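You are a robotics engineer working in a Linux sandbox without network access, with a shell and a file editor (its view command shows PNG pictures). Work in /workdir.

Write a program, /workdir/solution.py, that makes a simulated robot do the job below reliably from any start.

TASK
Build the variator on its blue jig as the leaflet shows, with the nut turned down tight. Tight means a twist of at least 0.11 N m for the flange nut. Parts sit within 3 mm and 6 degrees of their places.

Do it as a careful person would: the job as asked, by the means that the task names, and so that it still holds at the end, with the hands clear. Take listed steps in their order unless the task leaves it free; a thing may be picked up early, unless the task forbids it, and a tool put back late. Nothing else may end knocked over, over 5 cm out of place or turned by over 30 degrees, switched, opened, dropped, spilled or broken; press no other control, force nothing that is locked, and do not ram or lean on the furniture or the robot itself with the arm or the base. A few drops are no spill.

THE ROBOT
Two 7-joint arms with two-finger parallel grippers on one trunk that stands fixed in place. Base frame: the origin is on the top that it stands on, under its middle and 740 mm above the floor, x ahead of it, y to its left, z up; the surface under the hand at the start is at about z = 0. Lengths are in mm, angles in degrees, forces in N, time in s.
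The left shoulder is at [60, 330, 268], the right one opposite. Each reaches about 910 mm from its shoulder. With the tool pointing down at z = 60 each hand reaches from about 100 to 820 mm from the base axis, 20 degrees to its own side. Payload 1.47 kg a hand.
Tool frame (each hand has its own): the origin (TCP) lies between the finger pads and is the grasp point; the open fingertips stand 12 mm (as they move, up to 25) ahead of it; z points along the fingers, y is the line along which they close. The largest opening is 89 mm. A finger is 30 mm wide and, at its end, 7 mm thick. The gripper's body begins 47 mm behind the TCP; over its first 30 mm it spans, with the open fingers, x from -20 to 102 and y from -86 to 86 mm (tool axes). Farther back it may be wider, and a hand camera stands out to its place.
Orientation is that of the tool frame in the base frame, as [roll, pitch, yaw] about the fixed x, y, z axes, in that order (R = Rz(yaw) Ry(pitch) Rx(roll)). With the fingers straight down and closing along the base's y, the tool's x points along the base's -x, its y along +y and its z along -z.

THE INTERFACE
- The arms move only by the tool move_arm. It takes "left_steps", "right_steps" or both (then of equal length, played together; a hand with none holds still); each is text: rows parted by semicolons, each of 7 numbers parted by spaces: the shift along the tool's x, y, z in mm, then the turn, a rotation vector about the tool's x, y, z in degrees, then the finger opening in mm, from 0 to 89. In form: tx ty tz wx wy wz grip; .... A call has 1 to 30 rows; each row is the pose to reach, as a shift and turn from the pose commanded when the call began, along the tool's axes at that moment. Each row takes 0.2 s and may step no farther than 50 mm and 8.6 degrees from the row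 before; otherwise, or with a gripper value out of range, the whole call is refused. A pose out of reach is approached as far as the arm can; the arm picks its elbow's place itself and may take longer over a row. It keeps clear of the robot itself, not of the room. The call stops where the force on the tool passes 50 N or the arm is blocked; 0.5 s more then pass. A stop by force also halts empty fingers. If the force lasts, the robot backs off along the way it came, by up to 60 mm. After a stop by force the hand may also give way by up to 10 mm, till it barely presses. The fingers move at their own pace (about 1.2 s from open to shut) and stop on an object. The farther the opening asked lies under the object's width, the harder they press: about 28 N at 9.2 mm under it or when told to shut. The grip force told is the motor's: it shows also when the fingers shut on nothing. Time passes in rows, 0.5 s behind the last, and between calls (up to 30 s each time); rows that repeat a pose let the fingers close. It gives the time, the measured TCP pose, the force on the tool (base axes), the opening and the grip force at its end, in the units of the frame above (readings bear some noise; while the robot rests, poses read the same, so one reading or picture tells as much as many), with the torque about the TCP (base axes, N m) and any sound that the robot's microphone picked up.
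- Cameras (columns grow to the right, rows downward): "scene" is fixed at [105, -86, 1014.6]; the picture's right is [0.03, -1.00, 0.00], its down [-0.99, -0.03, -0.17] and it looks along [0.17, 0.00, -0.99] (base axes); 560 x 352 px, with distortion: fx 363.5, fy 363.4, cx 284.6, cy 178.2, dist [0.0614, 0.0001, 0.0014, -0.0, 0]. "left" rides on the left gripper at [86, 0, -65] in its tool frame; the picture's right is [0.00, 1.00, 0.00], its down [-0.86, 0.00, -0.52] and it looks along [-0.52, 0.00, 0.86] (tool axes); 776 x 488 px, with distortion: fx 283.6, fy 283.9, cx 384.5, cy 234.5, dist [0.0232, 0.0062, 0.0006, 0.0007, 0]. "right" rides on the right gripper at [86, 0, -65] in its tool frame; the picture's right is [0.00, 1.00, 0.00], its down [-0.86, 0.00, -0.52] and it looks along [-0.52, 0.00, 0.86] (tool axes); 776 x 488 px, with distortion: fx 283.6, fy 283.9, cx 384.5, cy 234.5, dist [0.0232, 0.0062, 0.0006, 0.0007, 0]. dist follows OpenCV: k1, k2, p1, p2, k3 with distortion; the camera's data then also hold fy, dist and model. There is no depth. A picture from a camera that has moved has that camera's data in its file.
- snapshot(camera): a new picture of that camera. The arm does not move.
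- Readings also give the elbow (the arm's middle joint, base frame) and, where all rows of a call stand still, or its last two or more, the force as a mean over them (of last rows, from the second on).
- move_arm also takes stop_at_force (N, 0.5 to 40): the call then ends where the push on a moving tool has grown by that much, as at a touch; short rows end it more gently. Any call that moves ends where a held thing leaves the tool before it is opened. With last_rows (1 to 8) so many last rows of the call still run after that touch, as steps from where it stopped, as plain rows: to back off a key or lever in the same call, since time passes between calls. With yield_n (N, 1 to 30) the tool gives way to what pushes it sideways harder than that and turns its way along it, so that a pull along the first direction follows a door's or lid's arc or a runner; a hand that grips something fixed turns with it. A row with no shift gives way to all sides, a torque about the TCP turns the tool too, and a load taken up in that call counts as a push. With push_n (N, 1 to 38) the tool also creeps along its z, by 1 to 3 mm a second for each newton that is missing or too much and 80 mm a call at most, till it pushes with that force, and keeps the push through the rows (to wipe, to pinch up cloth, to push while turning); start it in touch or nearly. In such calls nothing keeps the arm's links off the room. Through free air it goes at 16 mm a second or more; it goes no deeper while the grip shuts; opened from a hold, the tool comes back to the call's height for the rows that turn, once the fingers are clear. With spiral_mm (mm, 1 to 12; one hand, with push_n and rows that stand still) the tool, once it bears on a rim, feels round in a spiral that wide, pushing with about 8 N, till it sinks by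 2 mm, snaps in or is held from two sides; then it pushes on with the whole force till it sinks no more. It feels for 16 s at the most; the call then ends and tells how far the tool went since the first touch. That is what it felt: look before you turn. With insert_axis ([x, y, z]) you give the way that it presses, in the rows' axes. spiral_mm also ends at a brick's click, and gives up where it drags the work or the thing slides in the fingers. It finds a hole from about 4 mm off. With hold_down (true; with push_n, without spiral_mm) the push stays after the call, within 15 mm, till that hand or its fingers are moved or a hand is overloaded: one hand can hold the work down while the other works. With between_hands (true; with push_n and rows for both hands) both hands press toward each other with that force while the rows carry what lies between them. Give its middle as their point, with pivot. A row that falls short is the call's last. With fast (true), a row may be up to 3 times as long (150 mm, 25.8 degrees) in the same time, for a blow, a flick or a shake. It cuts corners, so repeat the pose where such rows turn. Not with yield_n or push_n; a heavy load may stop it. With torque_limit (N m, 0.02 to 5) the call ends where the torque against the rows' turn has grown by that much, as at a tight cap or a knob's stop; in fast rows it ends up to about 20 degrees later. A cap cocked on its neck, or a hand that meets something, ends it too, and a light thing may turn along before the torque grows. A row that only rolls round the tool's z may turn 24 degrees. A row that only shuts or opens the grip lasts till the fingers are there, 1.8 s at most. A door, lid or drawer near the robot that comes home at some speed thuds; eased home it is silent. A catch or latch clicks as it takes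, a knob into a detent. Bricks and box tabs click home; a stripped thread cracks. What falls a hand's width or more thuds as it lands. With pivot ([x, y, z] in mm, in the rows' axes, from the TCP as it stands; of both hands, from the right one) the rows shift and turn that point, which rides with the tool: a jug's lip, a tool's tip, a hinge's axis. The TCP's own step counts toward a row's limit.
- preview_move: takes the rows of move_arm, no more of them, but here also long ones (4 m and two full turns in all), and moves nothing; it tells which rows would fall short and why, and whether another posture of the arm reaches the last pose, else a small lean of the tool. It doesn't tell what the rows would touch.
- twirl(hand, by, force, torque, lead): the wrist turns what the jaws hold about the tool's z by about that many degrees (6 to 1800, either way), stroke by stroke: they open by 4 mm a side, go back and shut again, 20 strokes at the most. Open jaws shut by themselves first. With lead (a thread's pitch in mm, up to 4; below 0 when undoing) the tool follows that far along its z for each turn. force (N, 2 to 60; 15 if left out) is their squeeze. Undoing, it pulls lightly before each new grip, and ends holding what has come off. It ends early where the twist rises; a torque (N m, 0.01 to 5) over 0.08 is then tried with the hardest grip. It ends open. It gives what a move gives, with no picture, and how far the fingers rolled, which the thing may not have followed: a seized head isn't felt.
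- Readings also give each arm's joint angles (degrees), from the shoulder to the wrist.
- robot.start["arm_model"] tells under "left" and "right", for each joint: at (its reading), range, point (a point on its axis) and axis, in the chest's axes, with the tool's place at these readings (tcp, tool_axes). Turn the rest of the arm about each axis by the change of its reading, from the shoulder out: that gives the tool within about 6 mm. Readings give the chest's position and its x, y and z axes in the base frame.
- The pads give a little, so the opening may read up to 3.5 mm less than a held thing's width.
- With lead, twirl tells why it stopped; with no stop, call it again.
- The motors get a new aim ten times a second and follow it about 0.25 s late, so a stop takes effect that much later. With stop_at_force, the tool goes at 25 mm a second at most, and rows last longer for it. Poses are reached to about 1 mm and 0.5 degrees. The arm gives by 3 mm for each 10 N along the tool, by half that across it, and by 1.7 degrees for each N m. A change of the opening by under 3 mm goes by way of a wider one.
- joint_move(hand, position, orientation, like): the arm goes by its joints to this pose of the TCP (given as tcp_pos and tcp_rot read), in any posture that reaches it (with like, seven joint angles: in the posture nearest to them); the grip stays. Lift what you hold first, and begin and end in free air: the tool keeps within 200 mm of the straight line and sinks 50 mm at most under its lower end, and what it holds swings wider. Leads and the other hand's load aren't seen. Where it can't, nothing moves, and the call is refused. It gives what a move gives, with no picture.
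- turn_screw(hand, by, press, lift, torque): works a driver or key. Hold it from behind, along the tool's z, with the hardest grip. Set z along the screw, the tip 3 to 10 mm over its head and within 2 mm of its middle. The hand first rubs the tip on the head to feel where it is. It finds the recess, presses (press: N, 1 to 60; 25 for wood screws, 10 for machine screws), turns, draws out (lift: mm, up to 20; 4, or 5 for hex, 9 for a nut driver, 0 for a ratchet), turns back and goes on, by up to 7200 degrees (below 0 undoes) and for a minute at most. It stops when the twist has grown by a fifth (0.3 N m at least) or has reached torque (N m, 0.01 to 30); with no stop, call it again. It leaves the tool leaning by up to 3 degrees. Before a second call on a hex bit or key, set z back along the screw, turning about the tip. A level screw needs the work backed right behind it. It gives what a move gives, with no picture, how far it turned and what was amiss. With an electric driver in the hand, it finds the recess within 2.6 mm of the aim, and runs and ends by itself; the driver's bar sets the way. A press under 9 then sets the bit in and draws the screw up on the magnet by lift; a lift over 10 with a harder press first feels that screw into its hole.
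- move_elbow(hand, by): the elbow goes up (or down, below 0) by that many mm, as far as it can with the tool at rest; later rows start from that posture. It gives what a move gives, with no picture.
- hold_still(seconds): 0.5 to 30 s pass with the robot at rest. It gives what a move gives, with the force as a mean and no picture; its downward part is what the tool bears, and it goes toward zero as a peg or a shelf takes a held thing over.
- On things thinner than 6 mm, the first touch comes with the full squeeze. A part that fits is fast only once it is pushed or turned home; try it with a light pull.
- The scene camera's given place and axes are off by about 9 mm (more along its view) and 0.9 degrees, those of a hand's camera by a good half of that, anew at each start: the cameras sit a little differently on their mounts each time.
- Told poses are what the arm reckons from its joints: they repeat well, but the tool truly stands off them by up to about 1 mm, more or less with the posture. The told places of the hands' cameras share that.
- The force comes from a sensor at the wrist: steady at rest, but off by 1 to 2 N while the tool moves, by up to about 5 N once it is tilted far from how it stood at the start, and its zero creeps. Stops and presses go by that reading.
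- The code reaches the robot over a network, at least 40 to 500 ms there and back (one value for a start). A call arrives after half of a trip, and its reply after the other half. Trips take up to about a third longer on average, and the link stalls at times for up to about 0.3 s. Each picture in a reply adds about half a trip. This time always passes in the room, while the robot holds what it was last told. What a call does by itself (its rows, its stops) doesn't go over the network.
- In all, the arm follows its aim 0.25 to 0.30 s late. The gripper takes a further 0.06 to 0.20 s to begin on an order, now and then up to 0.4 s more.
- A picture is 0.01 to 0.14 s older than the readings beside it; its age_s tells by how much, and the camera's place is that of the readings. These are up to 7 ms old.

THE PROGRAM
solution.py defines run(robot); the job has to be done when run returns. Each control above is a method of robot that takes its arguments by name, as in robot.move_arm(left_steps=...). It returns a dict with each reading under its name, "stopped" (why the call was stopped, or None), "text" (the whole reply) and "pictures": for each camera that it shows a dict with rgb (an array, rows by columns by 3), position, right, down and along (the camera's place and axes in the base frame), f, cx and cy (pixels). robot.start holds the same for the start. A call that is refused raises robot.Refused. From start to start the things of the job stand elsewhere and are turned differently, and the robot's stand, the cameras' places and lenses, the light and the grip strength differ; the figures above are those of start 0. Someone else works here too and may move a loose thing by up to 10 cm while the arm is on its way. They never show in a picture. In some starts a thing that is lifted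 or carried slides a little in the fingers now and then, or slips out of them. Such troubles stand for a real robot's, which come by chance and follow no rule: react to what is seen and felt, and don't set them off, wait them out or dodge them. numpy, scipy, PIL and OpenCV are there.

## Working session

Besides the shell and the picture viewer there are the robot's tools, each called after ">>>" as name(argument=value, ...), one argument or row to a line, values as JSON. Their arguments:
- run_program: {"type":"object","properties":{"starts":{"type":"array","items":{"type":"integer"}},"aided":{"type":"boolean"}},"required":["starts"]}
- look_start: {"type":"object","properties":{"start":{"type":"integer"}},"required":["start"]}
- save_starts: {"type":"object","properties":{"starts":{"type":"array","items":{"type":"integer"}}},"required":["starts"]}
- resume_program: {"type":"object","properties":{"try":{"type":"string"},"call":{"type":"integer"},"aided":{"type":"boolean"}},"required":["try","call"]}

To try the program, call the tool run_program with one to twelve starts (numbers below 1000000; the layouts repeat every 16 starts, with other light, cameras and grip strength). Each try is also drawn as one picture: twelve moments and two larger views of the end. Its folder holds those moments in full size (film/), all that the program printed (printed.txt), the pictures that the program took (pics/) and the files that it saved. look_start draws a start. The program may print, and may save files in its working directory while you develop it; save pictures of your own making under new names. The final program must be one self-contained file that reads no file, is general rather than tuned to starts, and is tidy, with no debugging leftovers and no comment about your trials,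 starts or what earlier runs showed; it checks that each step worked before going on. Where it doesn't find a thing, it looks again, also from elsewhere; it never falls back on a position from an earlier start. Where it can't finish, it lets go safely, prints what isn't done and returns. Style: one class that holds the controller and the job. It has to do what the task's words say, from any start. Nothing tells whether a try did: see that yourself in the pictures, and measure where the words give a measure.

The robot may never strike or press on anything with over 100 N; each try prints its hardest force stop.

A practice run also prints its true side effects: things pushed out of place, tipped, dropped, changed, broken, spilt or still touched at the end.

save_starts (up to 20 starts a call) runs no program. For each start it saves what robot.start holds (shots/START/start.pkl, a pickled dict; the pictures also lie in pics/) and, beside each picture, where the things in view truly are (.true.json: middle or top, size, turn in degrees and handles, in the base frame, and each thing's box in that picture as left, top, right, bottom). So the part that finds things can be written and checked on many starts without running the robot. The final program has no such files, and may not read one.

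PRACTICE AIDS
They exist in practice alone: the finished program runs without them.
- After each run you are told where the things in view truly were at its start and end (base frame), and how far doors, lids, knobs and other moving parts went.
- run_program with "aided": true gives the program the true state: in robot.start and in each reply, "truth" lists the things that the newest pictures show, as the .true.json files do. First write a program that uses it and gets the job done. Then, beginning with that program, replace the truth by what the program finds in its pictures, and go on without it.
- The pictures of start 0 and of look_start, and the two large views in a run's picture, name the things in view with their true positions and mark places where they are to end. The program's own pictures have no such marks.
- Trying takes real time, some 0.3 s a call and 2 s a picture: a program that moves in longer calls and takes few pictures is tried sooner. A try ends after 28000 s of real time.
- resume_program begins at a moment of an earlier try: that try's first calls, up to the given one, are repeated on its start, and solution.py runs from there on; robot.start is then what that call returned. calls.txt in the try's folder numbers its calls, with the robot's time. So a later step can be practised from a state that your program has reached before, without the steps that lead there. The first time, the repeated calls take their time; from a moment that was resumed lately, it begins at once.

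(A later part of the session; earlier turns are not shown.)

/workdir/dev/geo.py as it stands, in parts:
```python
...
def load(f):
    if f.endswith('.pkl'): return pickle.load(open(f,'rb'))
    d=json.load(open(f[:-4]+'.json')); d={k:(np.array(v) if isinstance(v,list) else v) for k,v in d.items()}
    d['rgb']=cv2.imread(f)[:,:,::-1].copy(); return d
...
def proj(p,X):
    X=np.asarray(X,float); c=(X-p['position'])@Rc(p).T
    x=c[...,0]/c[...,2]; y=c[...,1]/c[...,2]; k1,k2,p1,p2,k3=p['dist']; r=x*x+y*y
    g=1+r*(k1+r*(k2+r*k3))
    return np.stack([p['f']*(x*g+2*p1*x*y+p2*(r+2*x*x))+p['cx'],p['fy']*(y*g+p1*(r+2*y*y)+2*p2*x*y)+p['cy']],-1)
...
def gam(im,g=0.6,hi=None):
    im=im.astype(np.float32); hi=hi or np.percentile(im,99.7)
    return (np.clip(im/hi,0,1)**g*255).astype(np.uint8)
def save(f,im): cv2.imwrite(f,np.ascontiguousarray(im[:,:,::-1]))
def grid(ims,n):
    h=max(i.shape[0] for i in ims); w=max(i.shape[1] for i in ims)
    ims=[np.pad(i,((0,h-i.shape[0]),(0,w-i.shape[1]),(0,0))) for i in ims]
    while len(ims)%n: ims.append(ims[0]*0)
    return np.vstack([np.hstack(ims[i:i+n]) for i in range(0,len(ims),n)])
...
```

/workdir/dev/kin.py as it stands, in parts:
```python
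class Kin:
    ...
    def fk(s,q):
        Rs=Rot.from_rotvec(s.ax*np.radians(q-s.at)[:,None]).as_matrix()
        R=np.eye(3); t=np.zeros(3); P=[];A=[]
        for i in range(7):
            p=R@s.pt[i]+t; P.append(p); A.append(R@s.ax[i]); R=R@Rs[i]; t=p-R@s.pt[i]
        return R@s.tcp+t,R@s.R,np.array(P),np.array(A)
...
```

View /workdir/dev/a.png

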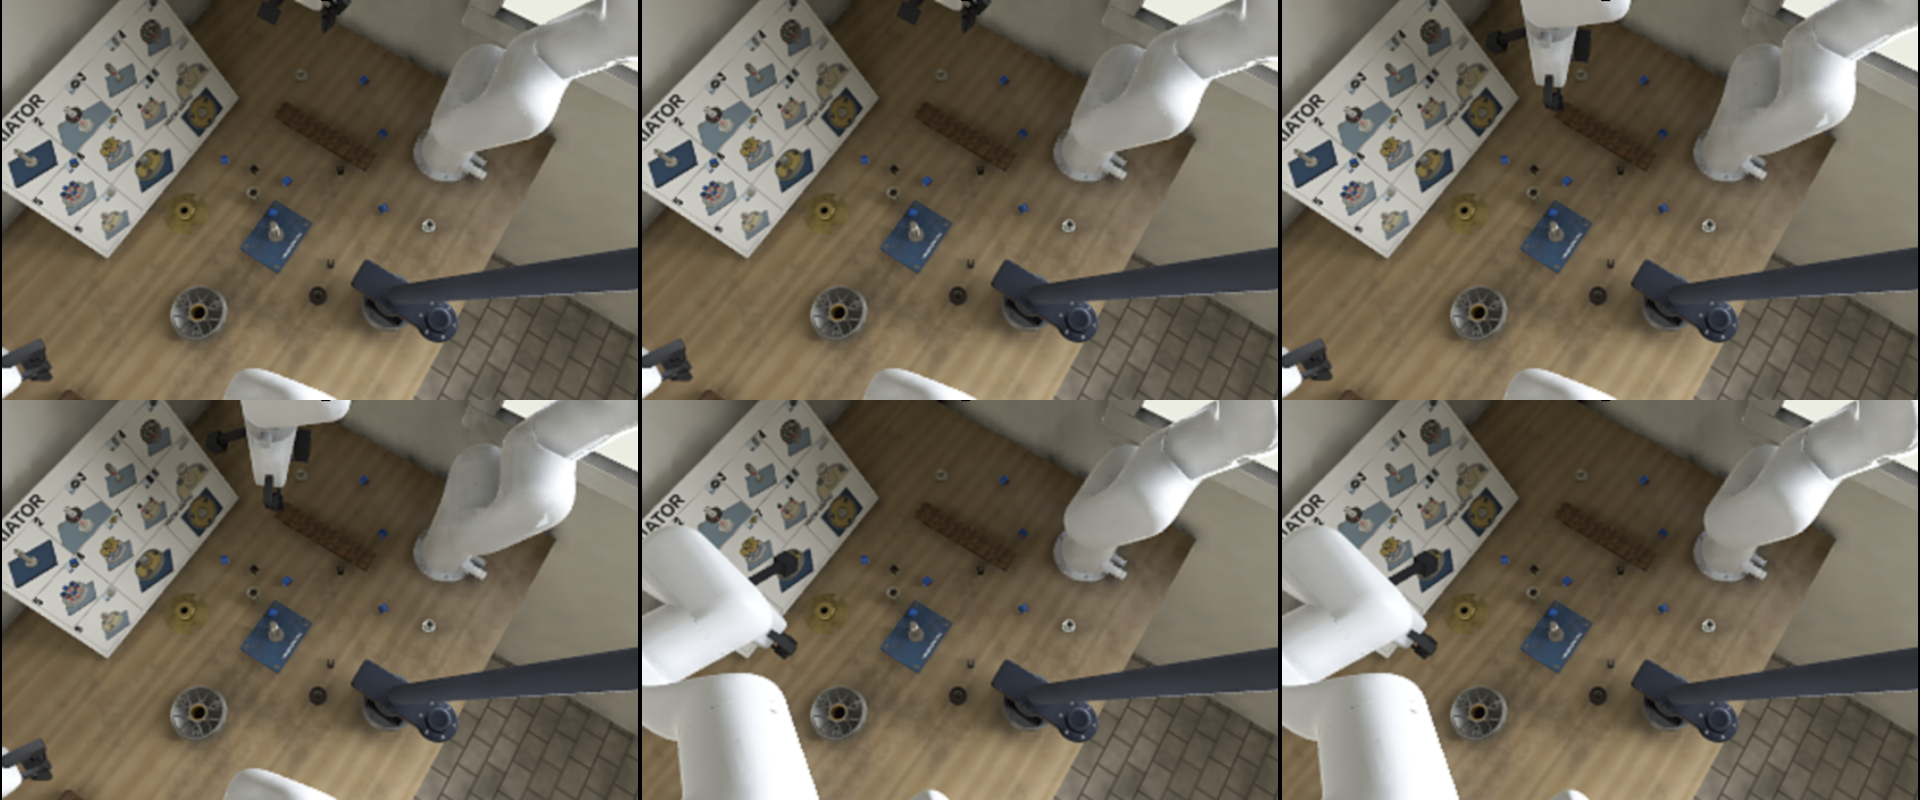

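```bash
cd /workdir/dev; cat > ov.py <<'EOF'
from geo import *
exec(open('base.py').read()); exec(open('kin.py').read())
def spheres(k,q):
    x,R,P,A=k.fk(q); S=[]
    d=k.fk(np.array([0,0,0,90.,0,90,0]))[3]
    s2,s4,s6=[A[i]*np.sign(d[i][1]) for i in (1,3,5)]
    for t in (0,.33,.66,1): S.append((P[0]*[1,1,0]+[0,0,t*268],55,0))
    S.append((P[1]+s2*75,52,1)); S.append((P[1]+(P[2]-P[1])*.3+s2*55,55,1)); S.append((P[1]+(P[2]-P[1])*.62+s2*10,52,1))
    S.append((P[3],55,2)); S.append((P[3]-s4*80,58,2))
    for t,l in ((.25,70),(.5,20),(.75,0),(1,0)): S.append((P[3]+(P[4]-P[3])*t-s4*l,50,3))
    S.append((P[4]+s6*60,45,4))
    S.append((P[6]-R[:,2]*90,45,5));S.append((P[6]-R[:,2]*30,45,5))
    for z in (-130,-85): S.append((x+R@[0,0,z],45,5))
    S.append((x+R@[86,0,-68],22,0))
    return S
ims=[]
for s in (1,2,5,7,11,15):
    st=pickle.load(open(f'../shots/{s}/start.pkl','rb')); p=st['pictures']['scene']
    im=cv2.resize(gam(p['rgb'],1.3,255),None,fx=1.3,fy=1.3)
    for h in ('left','right'):
        k=Kin(st,h)
        for c,r,col in spheres(k,np.array(st[h+'_joint angles'])):
            d=c-p['position']; d/=np.linalg.norm(d); u=np.cross(d,[1,0,0]); u/=np.linalg.norm(u); v=np.cross(d,u); a=np.linspace(0,6.283,30)[:,None]
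            cv2.polylines(im,[(proj(p,c+r*(np.cos(a)*u+np.sin(a)*v))*1.3).astype(np.int32)],True,[(255,0,0),(0,200,0),(0,0,255),(255,0,255),(0,200,200),(255,128,0)][col],1)
    ims.append(im)
save('a.png',grid(ims,2))
EOF
python3 ov.py
```

```text
(no output)
```

View /workdir/dev/a.png

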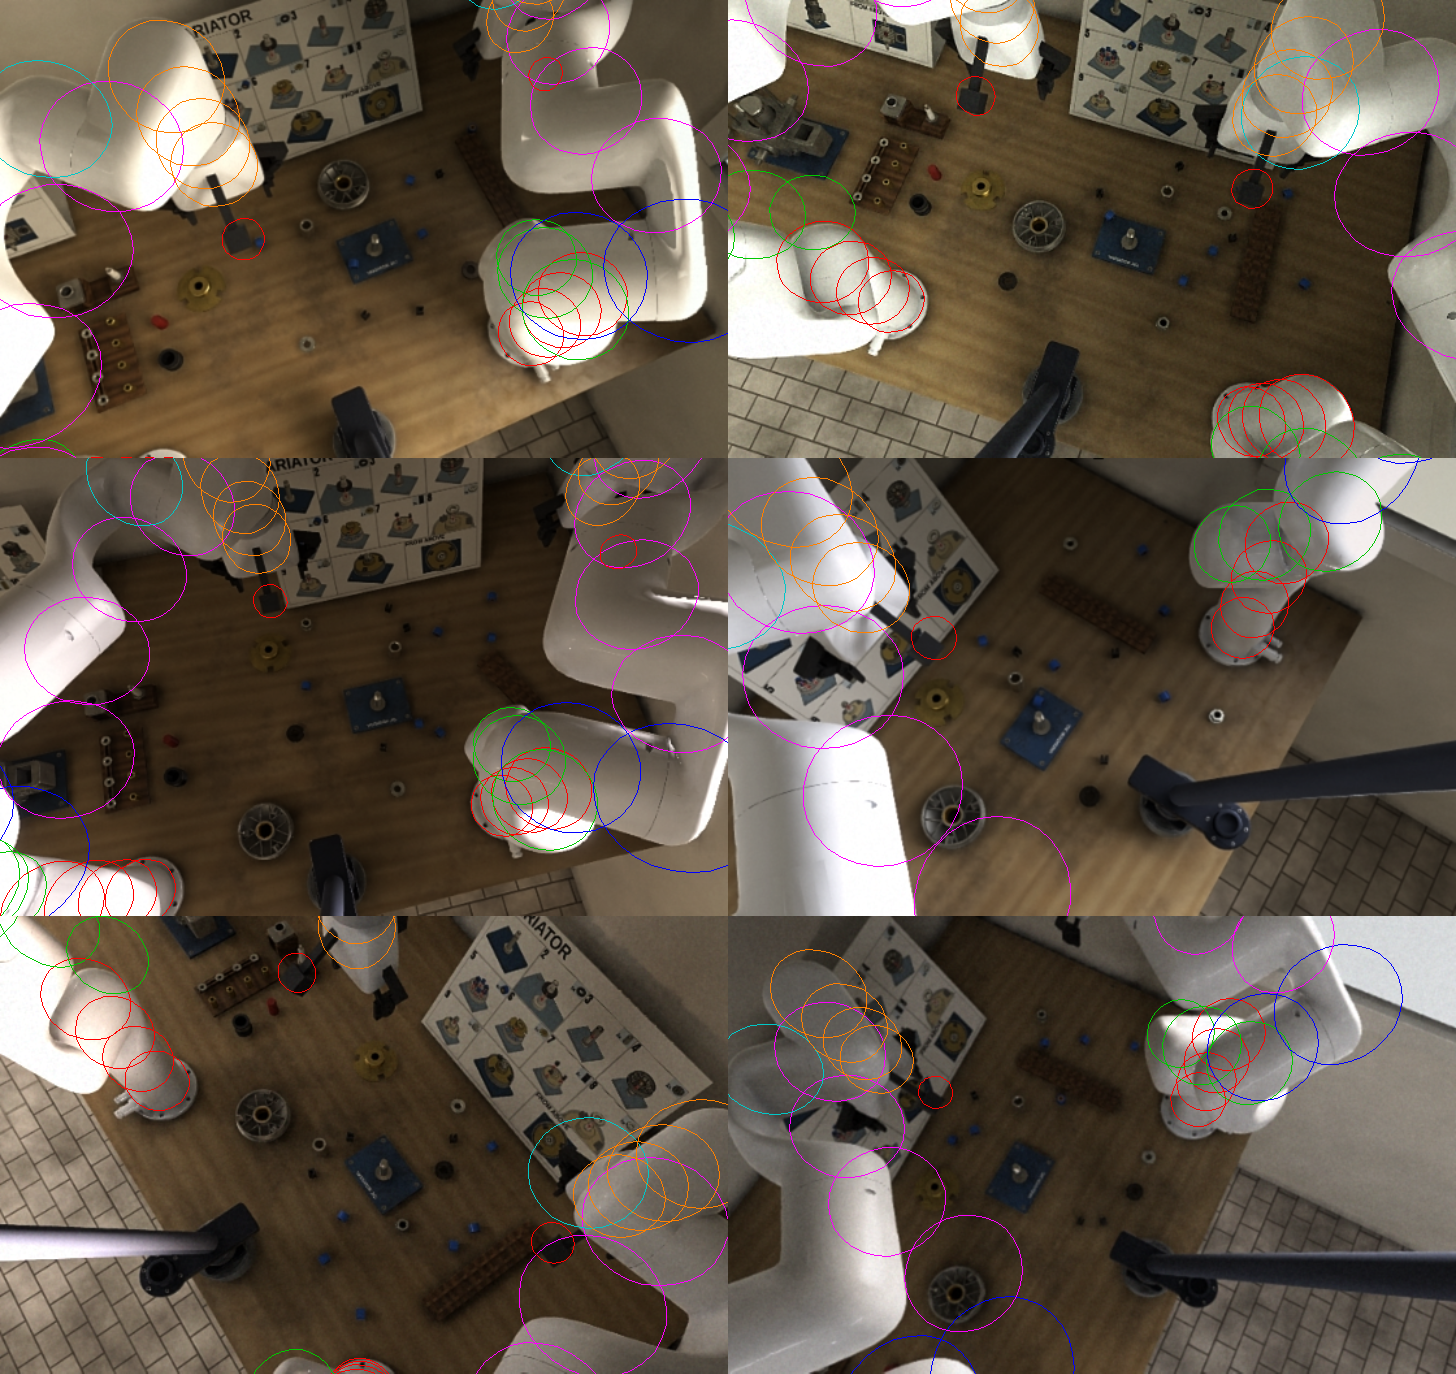

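```bash
cd /workdir; ls; ls dev runs shots; cat dev/base.py; cat dev/kin.py; cat dev/geo.py
```

```text
dev
pics
runs
shots
solution.py
start0
dev:
a.png
b.png
ba.py
base.py
c.png
cal003.pk
e1.py
e2.py
e3.py
e4.py
e5.py
geo.py
kin.py
m1.py
m2.py
m3.py
meas.py
ov.py
scenes0.png
scenes1.png

runs:
002_start0
003_start0
004_start0
005_start0
006_start1
006_start7

shots:
0
1
10
11
12
13
14
15
2
3
4
5
6
7
8
9
import numpy as np, cv2, pickle
from scipy.spatial.transform import Rotation as Rot

def rpy(a): return Rot.from_euler('xyz', a, degrees=True).as_matrix()
def rv(v): return Rot.from_rotvec(np.asarray(v,float), degrees=True).as_matrix()
def down(yaw, lean=0.0):
    # yaw: heading that the camera looks toward; lean: tool z tilts toward the heading
    return rv([0,0,yaw]) @ rv([0,-lean,0]) @ np.diag([-1.,1,-1])

class B:
    def __init__(s, robot):
        s.r=robot; s.last=robot.start; s.grip={h:robot.start[h+'_grip_width'] for h in ('left','right')}
        s.n=0
    def pose(s,h): return np.array(s.last[h+'_tcp_pos'],float), rpy(s.last[h+'_tcp_rot'])
    def rows(s,h,p,R,grip,step=40,astep=8,hold=1):
        p0,R0=s.pose(h)
        d=R0.T@(np.array(p,float)-p0); w=Rot.from_matrix(R0.T@R).as_rotvec(degrees=True)
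        n=int(max(1,np.ceil(np.linalg.norm(d)/step),np.ceil(np.linalg.norm(w)/astep)))
        return [list(d*k/n)+list(w*k/n)+[grip] for k in list(range(1,n+1))+[n]*hold]
    def go(s,h,p,R=None,grip=None,step=40,astep=8,hold=1,**kw):
        if grip is None: grip=min(89,s.grip[h])
        s.grip[h]=grip
        if R is None: R=s.pose(h)[1]
        while True:
            rows=s.rows(h,p,R,grip,step,astep,hold)
            s.last=s.r.move_arm(**{h+'_steps':'; '.join(' '.join('%.3f'%x for x in r) for r in rows[:30])},**kw)
            if len(rows)<=30 or s.last['stopped']: break
        q,Q=s.pose(h)
        print(h,'go',np.round(p,1),'err',np.round(q-p,2),np.round(Rot.from_matrix(Q@R.T).as_rotvec(degrees=True),2),'F',s.last[h+'_wrist_force'],'w',s.last[h+'_grip_width'],s.last[h+'_finger_force'],'t',s.last['t'],s.last['stopped'],list(s.last.get('pictures',{})))
        return s.last
    def snap(s,c,name=None):
        r=s.r.snapshot(camera=c)
        p=r['pictures'][c]
        s.n+=1
        d=dict(p); d['tcp']={h:(s.last[h+'_tcp_pos'],s.last[h+'_tcp_rot']) for h in('left','right')}; d['truth']=r.get('truth')
        pickle.dump(d,open('%s.pkl'%(name or 'snap%03d'%s.n),'wb'))
        return p
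    def cam_to(s,h,c,R,**kw):
        return s.go(h,np.array(c)-R@np.array([86,0,-65.]),R,**kw)
class Kin:
    def __init__(s,start,h):
        m=start['arm_model'][h]; s.at=np.array(m['at']); s.rng=np.array(m['range'])
        A=np.array(start['chest axes']).T; c=np.array(start['chest position'])
        s.pt=np.array(m['point'])@A.T+c; s.ax=np.array(m['axis'])@A.T; s.ax/=np.linalg.norm(s.ax,axis=1,keepdims=True)
        s.tcp=A@m['tcp']+c; s.R=A@np.array(m['tool_axes']).T; s.h=h
    def fk(s,q):
        Rs=Rot.from_rotvec(s.ax*np.radians(q-s.at)[:,None]).as_matrix()
        R=np.eye(3); t=np.zeros(3); P=[];A=[]
        for i in range(7):
            p=R@s.pt[i]+t; P.append(p); A.append(R@s.ax[i]); R=R@Rs[i]; t=p-R@s.pt[i]
        return R@s.tcp+t,R@s.R,np.array(P),np.array(A)
    def ik(s,p,R,q,free=(0,1,3,4,5,6)):
        q=np.array(q,float); free=list(free)
        for _ in range(60):
            x,Q,P,A=s.fk(q); e=np.r_[p-x,300*Rot.from_matrix(R@Q.T).as_rotvec()]
            if np.linalg.norm(e)<.02: return q
            J=np.vstack([np.cross(A,x-P).T,300*A.T])[:,free]
            d=np.degrees(J.T@np.linalg.solve(J@J.T+25*np.eye(6),e)); q[free]+=d*min(1,20/abs(d).max())
        return None
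    def plan(s,p,R,j5=0):
        d=np.array(p)-s.pt[0]; a=np.degrees(np.arctan2(d[1],d[0]))*s.ax[0][2]
        q=s.ik(np.array(p,float),R,[a,0,0,130,j5,50 if j5==0 else -50,0])
        if q is not None: q[6]=(q[6]+180)%360-180
        return q
import numpy as np, cv2, pickle, json
def load(f):
    if f.endswith('.pkl'): return pickle.load(open(f,'rb'))
    d=json.load(open(f[:-4]+'.json')); d={k:(np.array(v) if isinstance(v,list) else v) for k,v in d.items()}
    d['rgb']=cv2.imread(f)[:,:,::-1].copy(); return d
def K(p): return np.array([[p['f'],0,p['cx']],[0,p['fy'],p['cy']],[0,0,1]])
def Rc(p): return np.array([p['right'],p['down'],p['along']])
def proj(p,X):
    X=np.asarray(X,float); c=(X-p['position'])@Rc(p).T
    x=c[...,0]/c[...,2]; y=c[...,1]/c[...,2]; k1,k2,p1,p2,k3=p['dist']; r=x*x+y*y
    g=1+r*(k1+r*(k2+r*k3))
    return np.stack([p['f']*(x*g+2*p1*x*y+p2*(r+2*x*x))+p['cx'],p['fy']*(y*g+p1*(r+2*y*y)+2*p2*x*y)+p['cy']],-1)
def ray(p,uv):
    n=cv2.undistortPoints(np.array(uv,float).reshape(-1,1,2),K(p),np.array(p['dist'])).reshape(-1,2)
    d=np.c_[n,np.ones(len(n))]@Rc(p); return d/np.linalg.norm(d,axis=1,keepdims=True)
def onz(p,uv,z):
    d=ray(p,uv); return p['position']+d*((z-p['position'][2])/d[:,2:3])
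def tri(obs):
    A=np.zeros((3,3));b=np.zeros(3)
    for p,uv in obs:
        d=ray(p,uv)[0]; M=np.eye(3)-np.outer(d,d); A+=M; b+=M@p['position']
    return np.linalg.solve(A,b)
def ortho(p,c,half,s,u=(0,-1,0),v=(-1,0,0)):
    n=int(2*half*s); a=(np.arange(n)-(n-1)/2)/s
    X=np.array(c,float)+a[None,:,None]*np.array(u,float)+a[:,None,None]*np.array(v,float)
    m=proj(p,X).astype(np.float32)
    return cv2.remap(p['rgb'],m[...,0],m[...,1],cv2.INTER_CUBIC)
def gam(im,g=0.6,hi=None):
    im=im.astype(np.float32); hi=hi or np.percentile(im,99.7)
    return (np.clip(im/hi,0,1)**g*255).astype(np.uint8)
def save(f,im): cv2.imwrite(f,np.ascontiguousarray(im[:,:,::-1]))
def grid(ims,n):
    h=max(i.shape[0] for i in ims); w=max(i.shape[1] for i in ims)
    ims=[np.pad(i,((0,h-i.shape[0]),(0,w-i.shape[1]),(0,0))) for i in ims]
    while len(ims)%n: ims.append(ims[0]*0)
    return np.vstack([np.hstack(ims[i:i+n]) for i in range(0,len(ims),n)])
def zoom(p,c,half,n=400):
    # virtual pinhole view centred on point c, upright
    d=np.array(c,float)-p['position']; d/=np.linalg.norm(d)
    u=np.cross(d,[0,0,1.]) if abs(d[2])<0.985 else np.cross(d,[1.,0,0])
    u/=np.linalg.norm(u); v=np.cross(d,u)
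    return ortho(p,c,half,n/2/half,u,v)
```

```bash
cd /workdir; cat dev/meas.py; cat dev/ov.py; cat dev/e5.py; cat shots/0/pics/000_scene.true.json | head -c 3000
```

```text
from geo import *
from scipy.ndimage import map_coordinates
from scipy.optimize import least_squares
def prep(p,s=0.6):
    if 'g' not in p: p['g']=cv2.GaussianBlur(np.sqrt(p['rgb'].astype(np.float32)+4),(0,0),s)
    return p['g']
def find(p,P,T,w):
    g=prep(p); uv=proj(p,P); t=proj(p,P+T*0.1)-uv; t/=np.linalg.norm(t,axis=1,keepdims=True)+1e-9; n=np.c_[-t[:,1],t[:,0]]
    s=np.arange(-w-.5,w+.51,.25)
    pr=0
    for a in (-1,0,1):
        m=(uv[:,None]+a*t[:,None]+s[None,:,None]*n[:,None]).astype(np.float32)
        pr=pr+np.stack([map_coordinates(g[...,c],[m[...,1],m[...,0]],order=1,mode='nearest') for c in range(3)],-1)/3
    d=np.linalg.norm(pr[:,4:]-pr[:,:-4],axis=2); s=s[2:-2]
    k=np.argmax(d,1); ok=(k>0)&(k<len(s)-1)&(uv[:,0]>3)&(uv[:,0]<772)&(uv[:,1]>3)&(uv[:,1]<484); k=np.clip(k,1,len(s)-2); i=np.arange(len(k))
    a,b,c=d[i,k-1],d[i,k],d[i,k+1]; off=s[k]+0.25*0.5*(a-c)/np.minimum(a-2*b+c,-1e-9)
    return uv+off[:,None]*n,n,np.where(ok,np.minimum(b,1.5),0)
def circ(c,r,z,n=60,a0=0,a1=360):
    a=np.radians(np.linspace(a0,a1,n,endpoint=False))
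    return np.c_[c[0]+r*np.cos(a),c[1]+r*np.sin(a),z+0*a],np.c_[-np.sin(a),np.cos(a),0*a]
def seg(a,b,n=10):
    a=np.array(a,float);b=np.array(b,float);t=(np.arange(n)+.5)/n
    return a+t[:,None]*(b-a),np.tile((b-a)/np.linalg.norm(b-a),(n,1))
def cat(l): return np.vstack([x[0] for x in l]),np.vstack([x[1] for x in l])
def fit(views,model,x0,ws=(3,2,1.5,1.2),sig=3):
    x=np.array(x0,float); x0=x.copy()
    for w in ws:
        obs=[find(p,*model(x,p),w) for p in views]
        f=lambda y:np.concatenate([((proj(p,model(y,p)[0])-o[0])*o[1]).sum(1)*np.sqrt(o[2]) for p,o in zip(views,obs)]+[(y-x0)/sig*0.3])
        r=least_squares(f,x,loss='cauchy',f_scale=0.3); x=r.x
    return x,np.median(abs(r.fun[r.fun!=0]))
def draw(p,c,half,n,P,g=0.6):
    d=np.array(c,float)-p['position']; D=np.linalg.norm(d); d/=D
    u=np.cross(d,[0,0,1.]) if abs(d[2])<0.985 else np.cross(d,[1.,0,0])
    u/=np.linalg.norm(u); v=np.cross(d,u)
    im=gam(ortho(p,c,half,n/2/half,u,v),g).copy()
    q=P-p['position']; q=q*(D/(q@d))[:,None]
    for a,b in zip(q@u,q@v): cv2.circle(im,(int(round((a*n/2/half+(n-1)/2)*16)),int(round((b*n/2/half+(n-1)/2)*16))),14,(255,0,0),-1,cv2.LINE_AA,4)
    return im
def unzoom(p,c,half,n,xy):
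    d=np.array(c,float)-p['position']; D=np.linalg.norm(d); d/=D
    u=np.cross(d,[0,0,1.]) if abs(d[2])<0.985 else np.cross(d,[1.,0,0])
    u/=np.linalg.norm(u); v=np.cross(d,u)
    return proj(p,np.array(c)+u*(xy[0]-(n-1)/2)*2*half/n+v*(xy[1]-(n-1)/2)*2*half/n)
def az(p,c): return np.degrees(np.arctan2(p['position'][1]-c[1],p['position'][0]-c[0]))
from geo import *
exec(open('base.py').read()); exec(open('kin.py').read())
def spheres(k,q):
    x,R,P,A=k.fk(q); S=[]
    d=k.fk(np.array([0,0,0,90.,0,90,0]))[3]
    s2,s4,s6=[A[i]*np.sign(d[i][1]) for i in (1,3,5)]
    for t in (0,.33,.66,1): S.append((P[0]*[1,1,0]+[0,0,t*268],55,0))
    S.append((P[1]+s2*75,52,1)); S.append((P[1]+(P[2]-P[1])*.3+s2*55,55,1)); S.append((P[1]+(P[2]-P[1])*.62+s2*10,52,1))
    S.append((P[3],55,2)); S.append((P[3]-s4*80,58,2))
    for t,l in ((.25,70),(.5,20),(.75,0),(1,0)): S.append((P[3]+(P[4]-P[3])*t-s4*l,50,3))
    S.append((P[4]+s6*60,45,4))
    S.append((P[6]-R[:,2]*90,45,5));S.append((P[6]-R[:,2]*30,45,5))
    for z in (-130,-85): S.append((x+R@[0,0,z],45,5))
    S.append((x+R@[86,0,-68],22,0))
    return S
ims=[]
for s in (1,2,5,7,11,15):
    st=pickle.load(open(f'../shots/{s}/start.pkl','rb')); p=st['pictures']['scene']
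    im=cv2.resize(gam(p['rgb'],1.3,255),None,fx=1.3,fy=1.3)
    for h in ('left','right'):
        k=Kin(st,h)
        for c,r,col in spheres(k,np.array(st[h+'_joint angles'])):
            d=c-p['position']; d/=np.linalg.norm(d); u=np.cross(d,[1,0,0]); u/=np.linalg.norm(u); v=np.cross(d,u); a=np.linspace(0,6.283,30)[:,None]
            cv2.polylines(im,[(proj(p,c+r*(np.cos(a)*u+np.sin(a)*v))*1.3).astype(np.int32)],True,[(255,0,0),(0,200,0),(0,0,255),(255,0,255),(0,200,200),(255,128,0)][col],1)
    ims.append(im)
save('a.png',grid(ims,2))
def run(robot):
    b=B(robot); K={h:Kin(robot.start,h) for h in('left','right')}
    def jm(h,p,R,q=None):
        q=K[h].plan(p,R) if q is None else q; t=b.last['t']
        try: b.last=robot.joint_move(hand=h,position=[float(x) for x in p],orientation=[float(x) for x in Rot.from_matrix(R).as_euler('xyz',degrees=True)],like=[float(x) for x in q])
        except robot.Refused as e: print('REFUSED',h,p,q.round(1),e); return False
        if b.last['stopped']: print(b.last['stopped'])
        return True
    jm('left',[330,400,330],down(160))
    jm('right',[380,-300,260],down(-90))
    i=0
    for p,y in (([400,-280],-90),([400,-60],-90),([330,-220],-180),([300,-60],-150)):
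        jm('right',p+[215],down(y)); b.snap('right','sv%d'%i); i+=1
    jm('right',[400,-340,380],down(-170))
    for p,y in (([400,170],90),([400,-60],90),([280,-60],90),([300,120],150)):
        jm('left',p+[215],down(y)); b.snap('left','sv%d'%i); i+=1
    b.snap('scene','scene')
    jm('left',[330,30,300],down(180,35)); b.snap('left','post')
{"time_s": 0.0, "things": [{"name": "spacer ring", "centre": [501.0, -219.0, 3.0], "size": [34.0, 34.0, 6.0], "yaw": -85.0, "tilt": 0, "foot_top_z": [0.0, 6.0], "box": [334, 97, 346, 110]}, {"name": "pulley bush", "centre": [158.0, -43.0, 20.0], "size": [24.0, 24.0, 40.0], "yaw": 163.0, "tilt": 0, "foot_top_z": [0.0, 40.0], "box": [272, 215, 281, 225]}, {"name": "pulley half", "centre": [321.0, 7.0, 17.0], "size": [100.0, 100.0, 33.0], "yaw": 178.0, "tilt": 0, "foot_top_z": [0.0, 33.0], "box": [242, 144, 277, 180]}, {"name": "ramp plate", "centre": [396.0, 153.0, 11.0], "size": [86.0, 85.0, 21.0], "yaw": 160.0, "tilt": 0, "foot_top_z": [0.0, 21.0], "box": [195, 122, 225, 151]}, {"name": "roller weight", "centre": [235.0, -252.0, 9.0], "size": [18.0, 14.0, 18.0], "yaw": 58.0, "tilt": 0, "foot_top_z": [0.0, 18.0], "box": [348, 190, 356, 198]}, {"name": "roller weight", "centre": [236.0, -14.0, 9.0], "size": [18.0, 14.0, 18.0], "yaw": 68.0, "tilt": 0, "foot_top_z": [0.0, 18.0], "box": [263, 189, 270, 196]}, {"name": "roller weight", "centre": [202.0, -73.0, 9.0], "size": [18.0, 14.0, 18.0], "yaw": -58.0, "tilt": 0, "foot_top_z": [0.0, 18.0], "box": [284, 202, 292, 209]}, {"name": "roller weight", "centre": [469.0, -47.0, 9.0], "size": [18.0, 14.0, 18.0], "yaw": -96.0, "tilt": 0, "foot_top_z": [0.0, 18.0], "box": [277, 109, 284, 116]}, {"name": "roller weight", "centre": [450.0, -108.0, 9.0], "size": [18.0, 14.0, 18.0], "yaw": -166.0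, "tilt": 0, "foot_top_z": [0.0, 18.0], "box": [298, 115, 304, 123]}, {"name": "roller weight", "centre": [305.0, -236.0, 9.0], "size": [18.0, 14.0, 18.0], "yaw": -65.0, "tilt": 0, "foot_top_z": [0.0, 18.0], "box": [343, 165, 350, 173]}, {"name": "slide guide", "centre": [360.0, -447.0, 9.0], "size": [12.0, 12.0, 18.0], "yaw": -143.0, "tilt": 0, "foot_top_z": [0.0, 18.0], "box": [419, 147, 426, 154]}, {"name": "slide guide", "centre": [423.0, -216.0, 9.0], "size": [12.0, 12.0, 18.0], "yaw": 149.0, "tilt": 0, "foot_top_z": [0.0, 18.0], "box": [336, 125, 343, 132]}, {"name": "thick washer", "centre": [393.0, -153.0, 2.0], "size": [28.0, 28.0, 4.0], "yaw": 68.0, "tilt": 0, "foot_top_z": [0.0, 5.0], "box": [312, 134, 322, 144]}, {"name": "flange nut", "centre": [424.0, 25.0, 7.0], "size": [24.0, 24.0, 13.0], "yaw": -86.0, "tilt": 0, "foot_top_z": [0.0, 13.0], "box": [251, 123, 259, 132]}, {"name": "variator leaflet", "centre": [640.0, -179.0, 133.0], "size": [420.0, 193.0, 265.0], "yaw": -91.0, "tilt": 0, "foot_top_z": [0.0, 265.0], "box": [250, -2, 427, 90]}, {"name": "grooved batten", "centre": [340.0, -380.0, 7.0], "size": [44.0, 230.0, 13.0], "yaw": -90.0, "tilt": 0, "foot_top_z": [0.0, 13.0], "box": [388, 117, 408, 199]}]}
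```

View /workdir/start0/pics/000_scene.png

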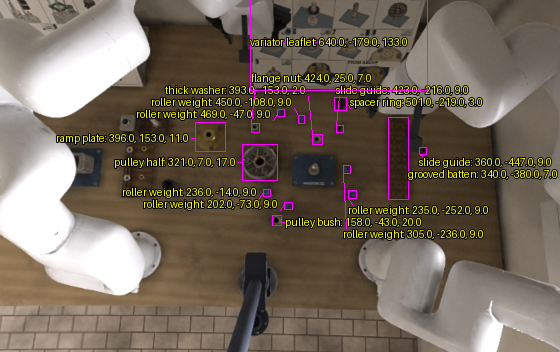

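```bash
cd /workdir; ls runs/002_start0 runs/003_start0 runs/004_start0 runs/005_start0 runs/006_start1; cd dev; python -c "
from geo import *
ims=[load('../runs/006_start1/sv%d.pkl'%i)['rgb'] for i in range(8)]
save('a.png',grid(ims[:4],2)); save('b.png',grid(ims[4:],2))
"
```

```text
runs/002_start0:
calls.txt
film
film.png
pics
printed.txt
snap001.pkl
snap002.pkl
snap003.pkl
snap004.pkl
snap005.pkl
snap006.pkl
snap007.pkl
snap008.pkl
snap009.pkl
snap010.pkl
snap011.pkl
solution.py

runs/003_start0:
abv.pkl
calls.txt
film
film.png
fin.pkl
guide_-121_0_0.pkl
guide_-121_70_0.pkl
guide_-166_70_0.pkl
guide_-211_0_0.pkl
guide_-211_70_0.pkl
guide_-31_0_0.pkl
guide_-31_70_0.pkl
guide_-76_70_0.pkl
jig_-90_10_0.pkl
jig_-90_130_0.pkl
jig_0_10_0.pkl
jig_0_130_0.pkl
nut_-31_0_0.pkl
nut_-31_70_0.pkl
nut_-60_70_0.pkl
p4.pkl
p5.pkl
p6.pkl
p7.pkl
p8.pkl
pics
printed.txt
pul_-120_10_0.pkl
pul_-120_70_0.pkl
pul_-180_10_0.pkl
pul_-180_70_0.pkl
pul_-60_10_0.pkl
pul_-60_70_0.pkl
pul_0_10_0.pkl
pul_0_70_0.pkl
ramp_-45_70_0.pkl
ramp_-90_10_0.pkl
ramp_-90_70_0.pkl
ramp_0_10_0.pkl
ramp_0_70_0.pkl
solution.py

runs/004_start0:
calls.txt
film
film.png
fing_a.pkl
fing_b.pkl
fing_c.pkl
fing_r0.pkl
fing_r14.pkl
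fing_r30.pkl
pics
printed.txt
solution.py

runs/005_start0:
calls.txt
film
film.png
log.pk
pics
printed.txt
solution.py

runs/006_start1:
calls.txt
film
film.png
pics
post.pkl
printed.txt
scene.pkl
solution.py
sv0.pkl
sv1.pkl
sv2.pkl
sv3.pkl
sv4.pkl
sv5.pkl
sv6.pkl
sv7.pkl
```

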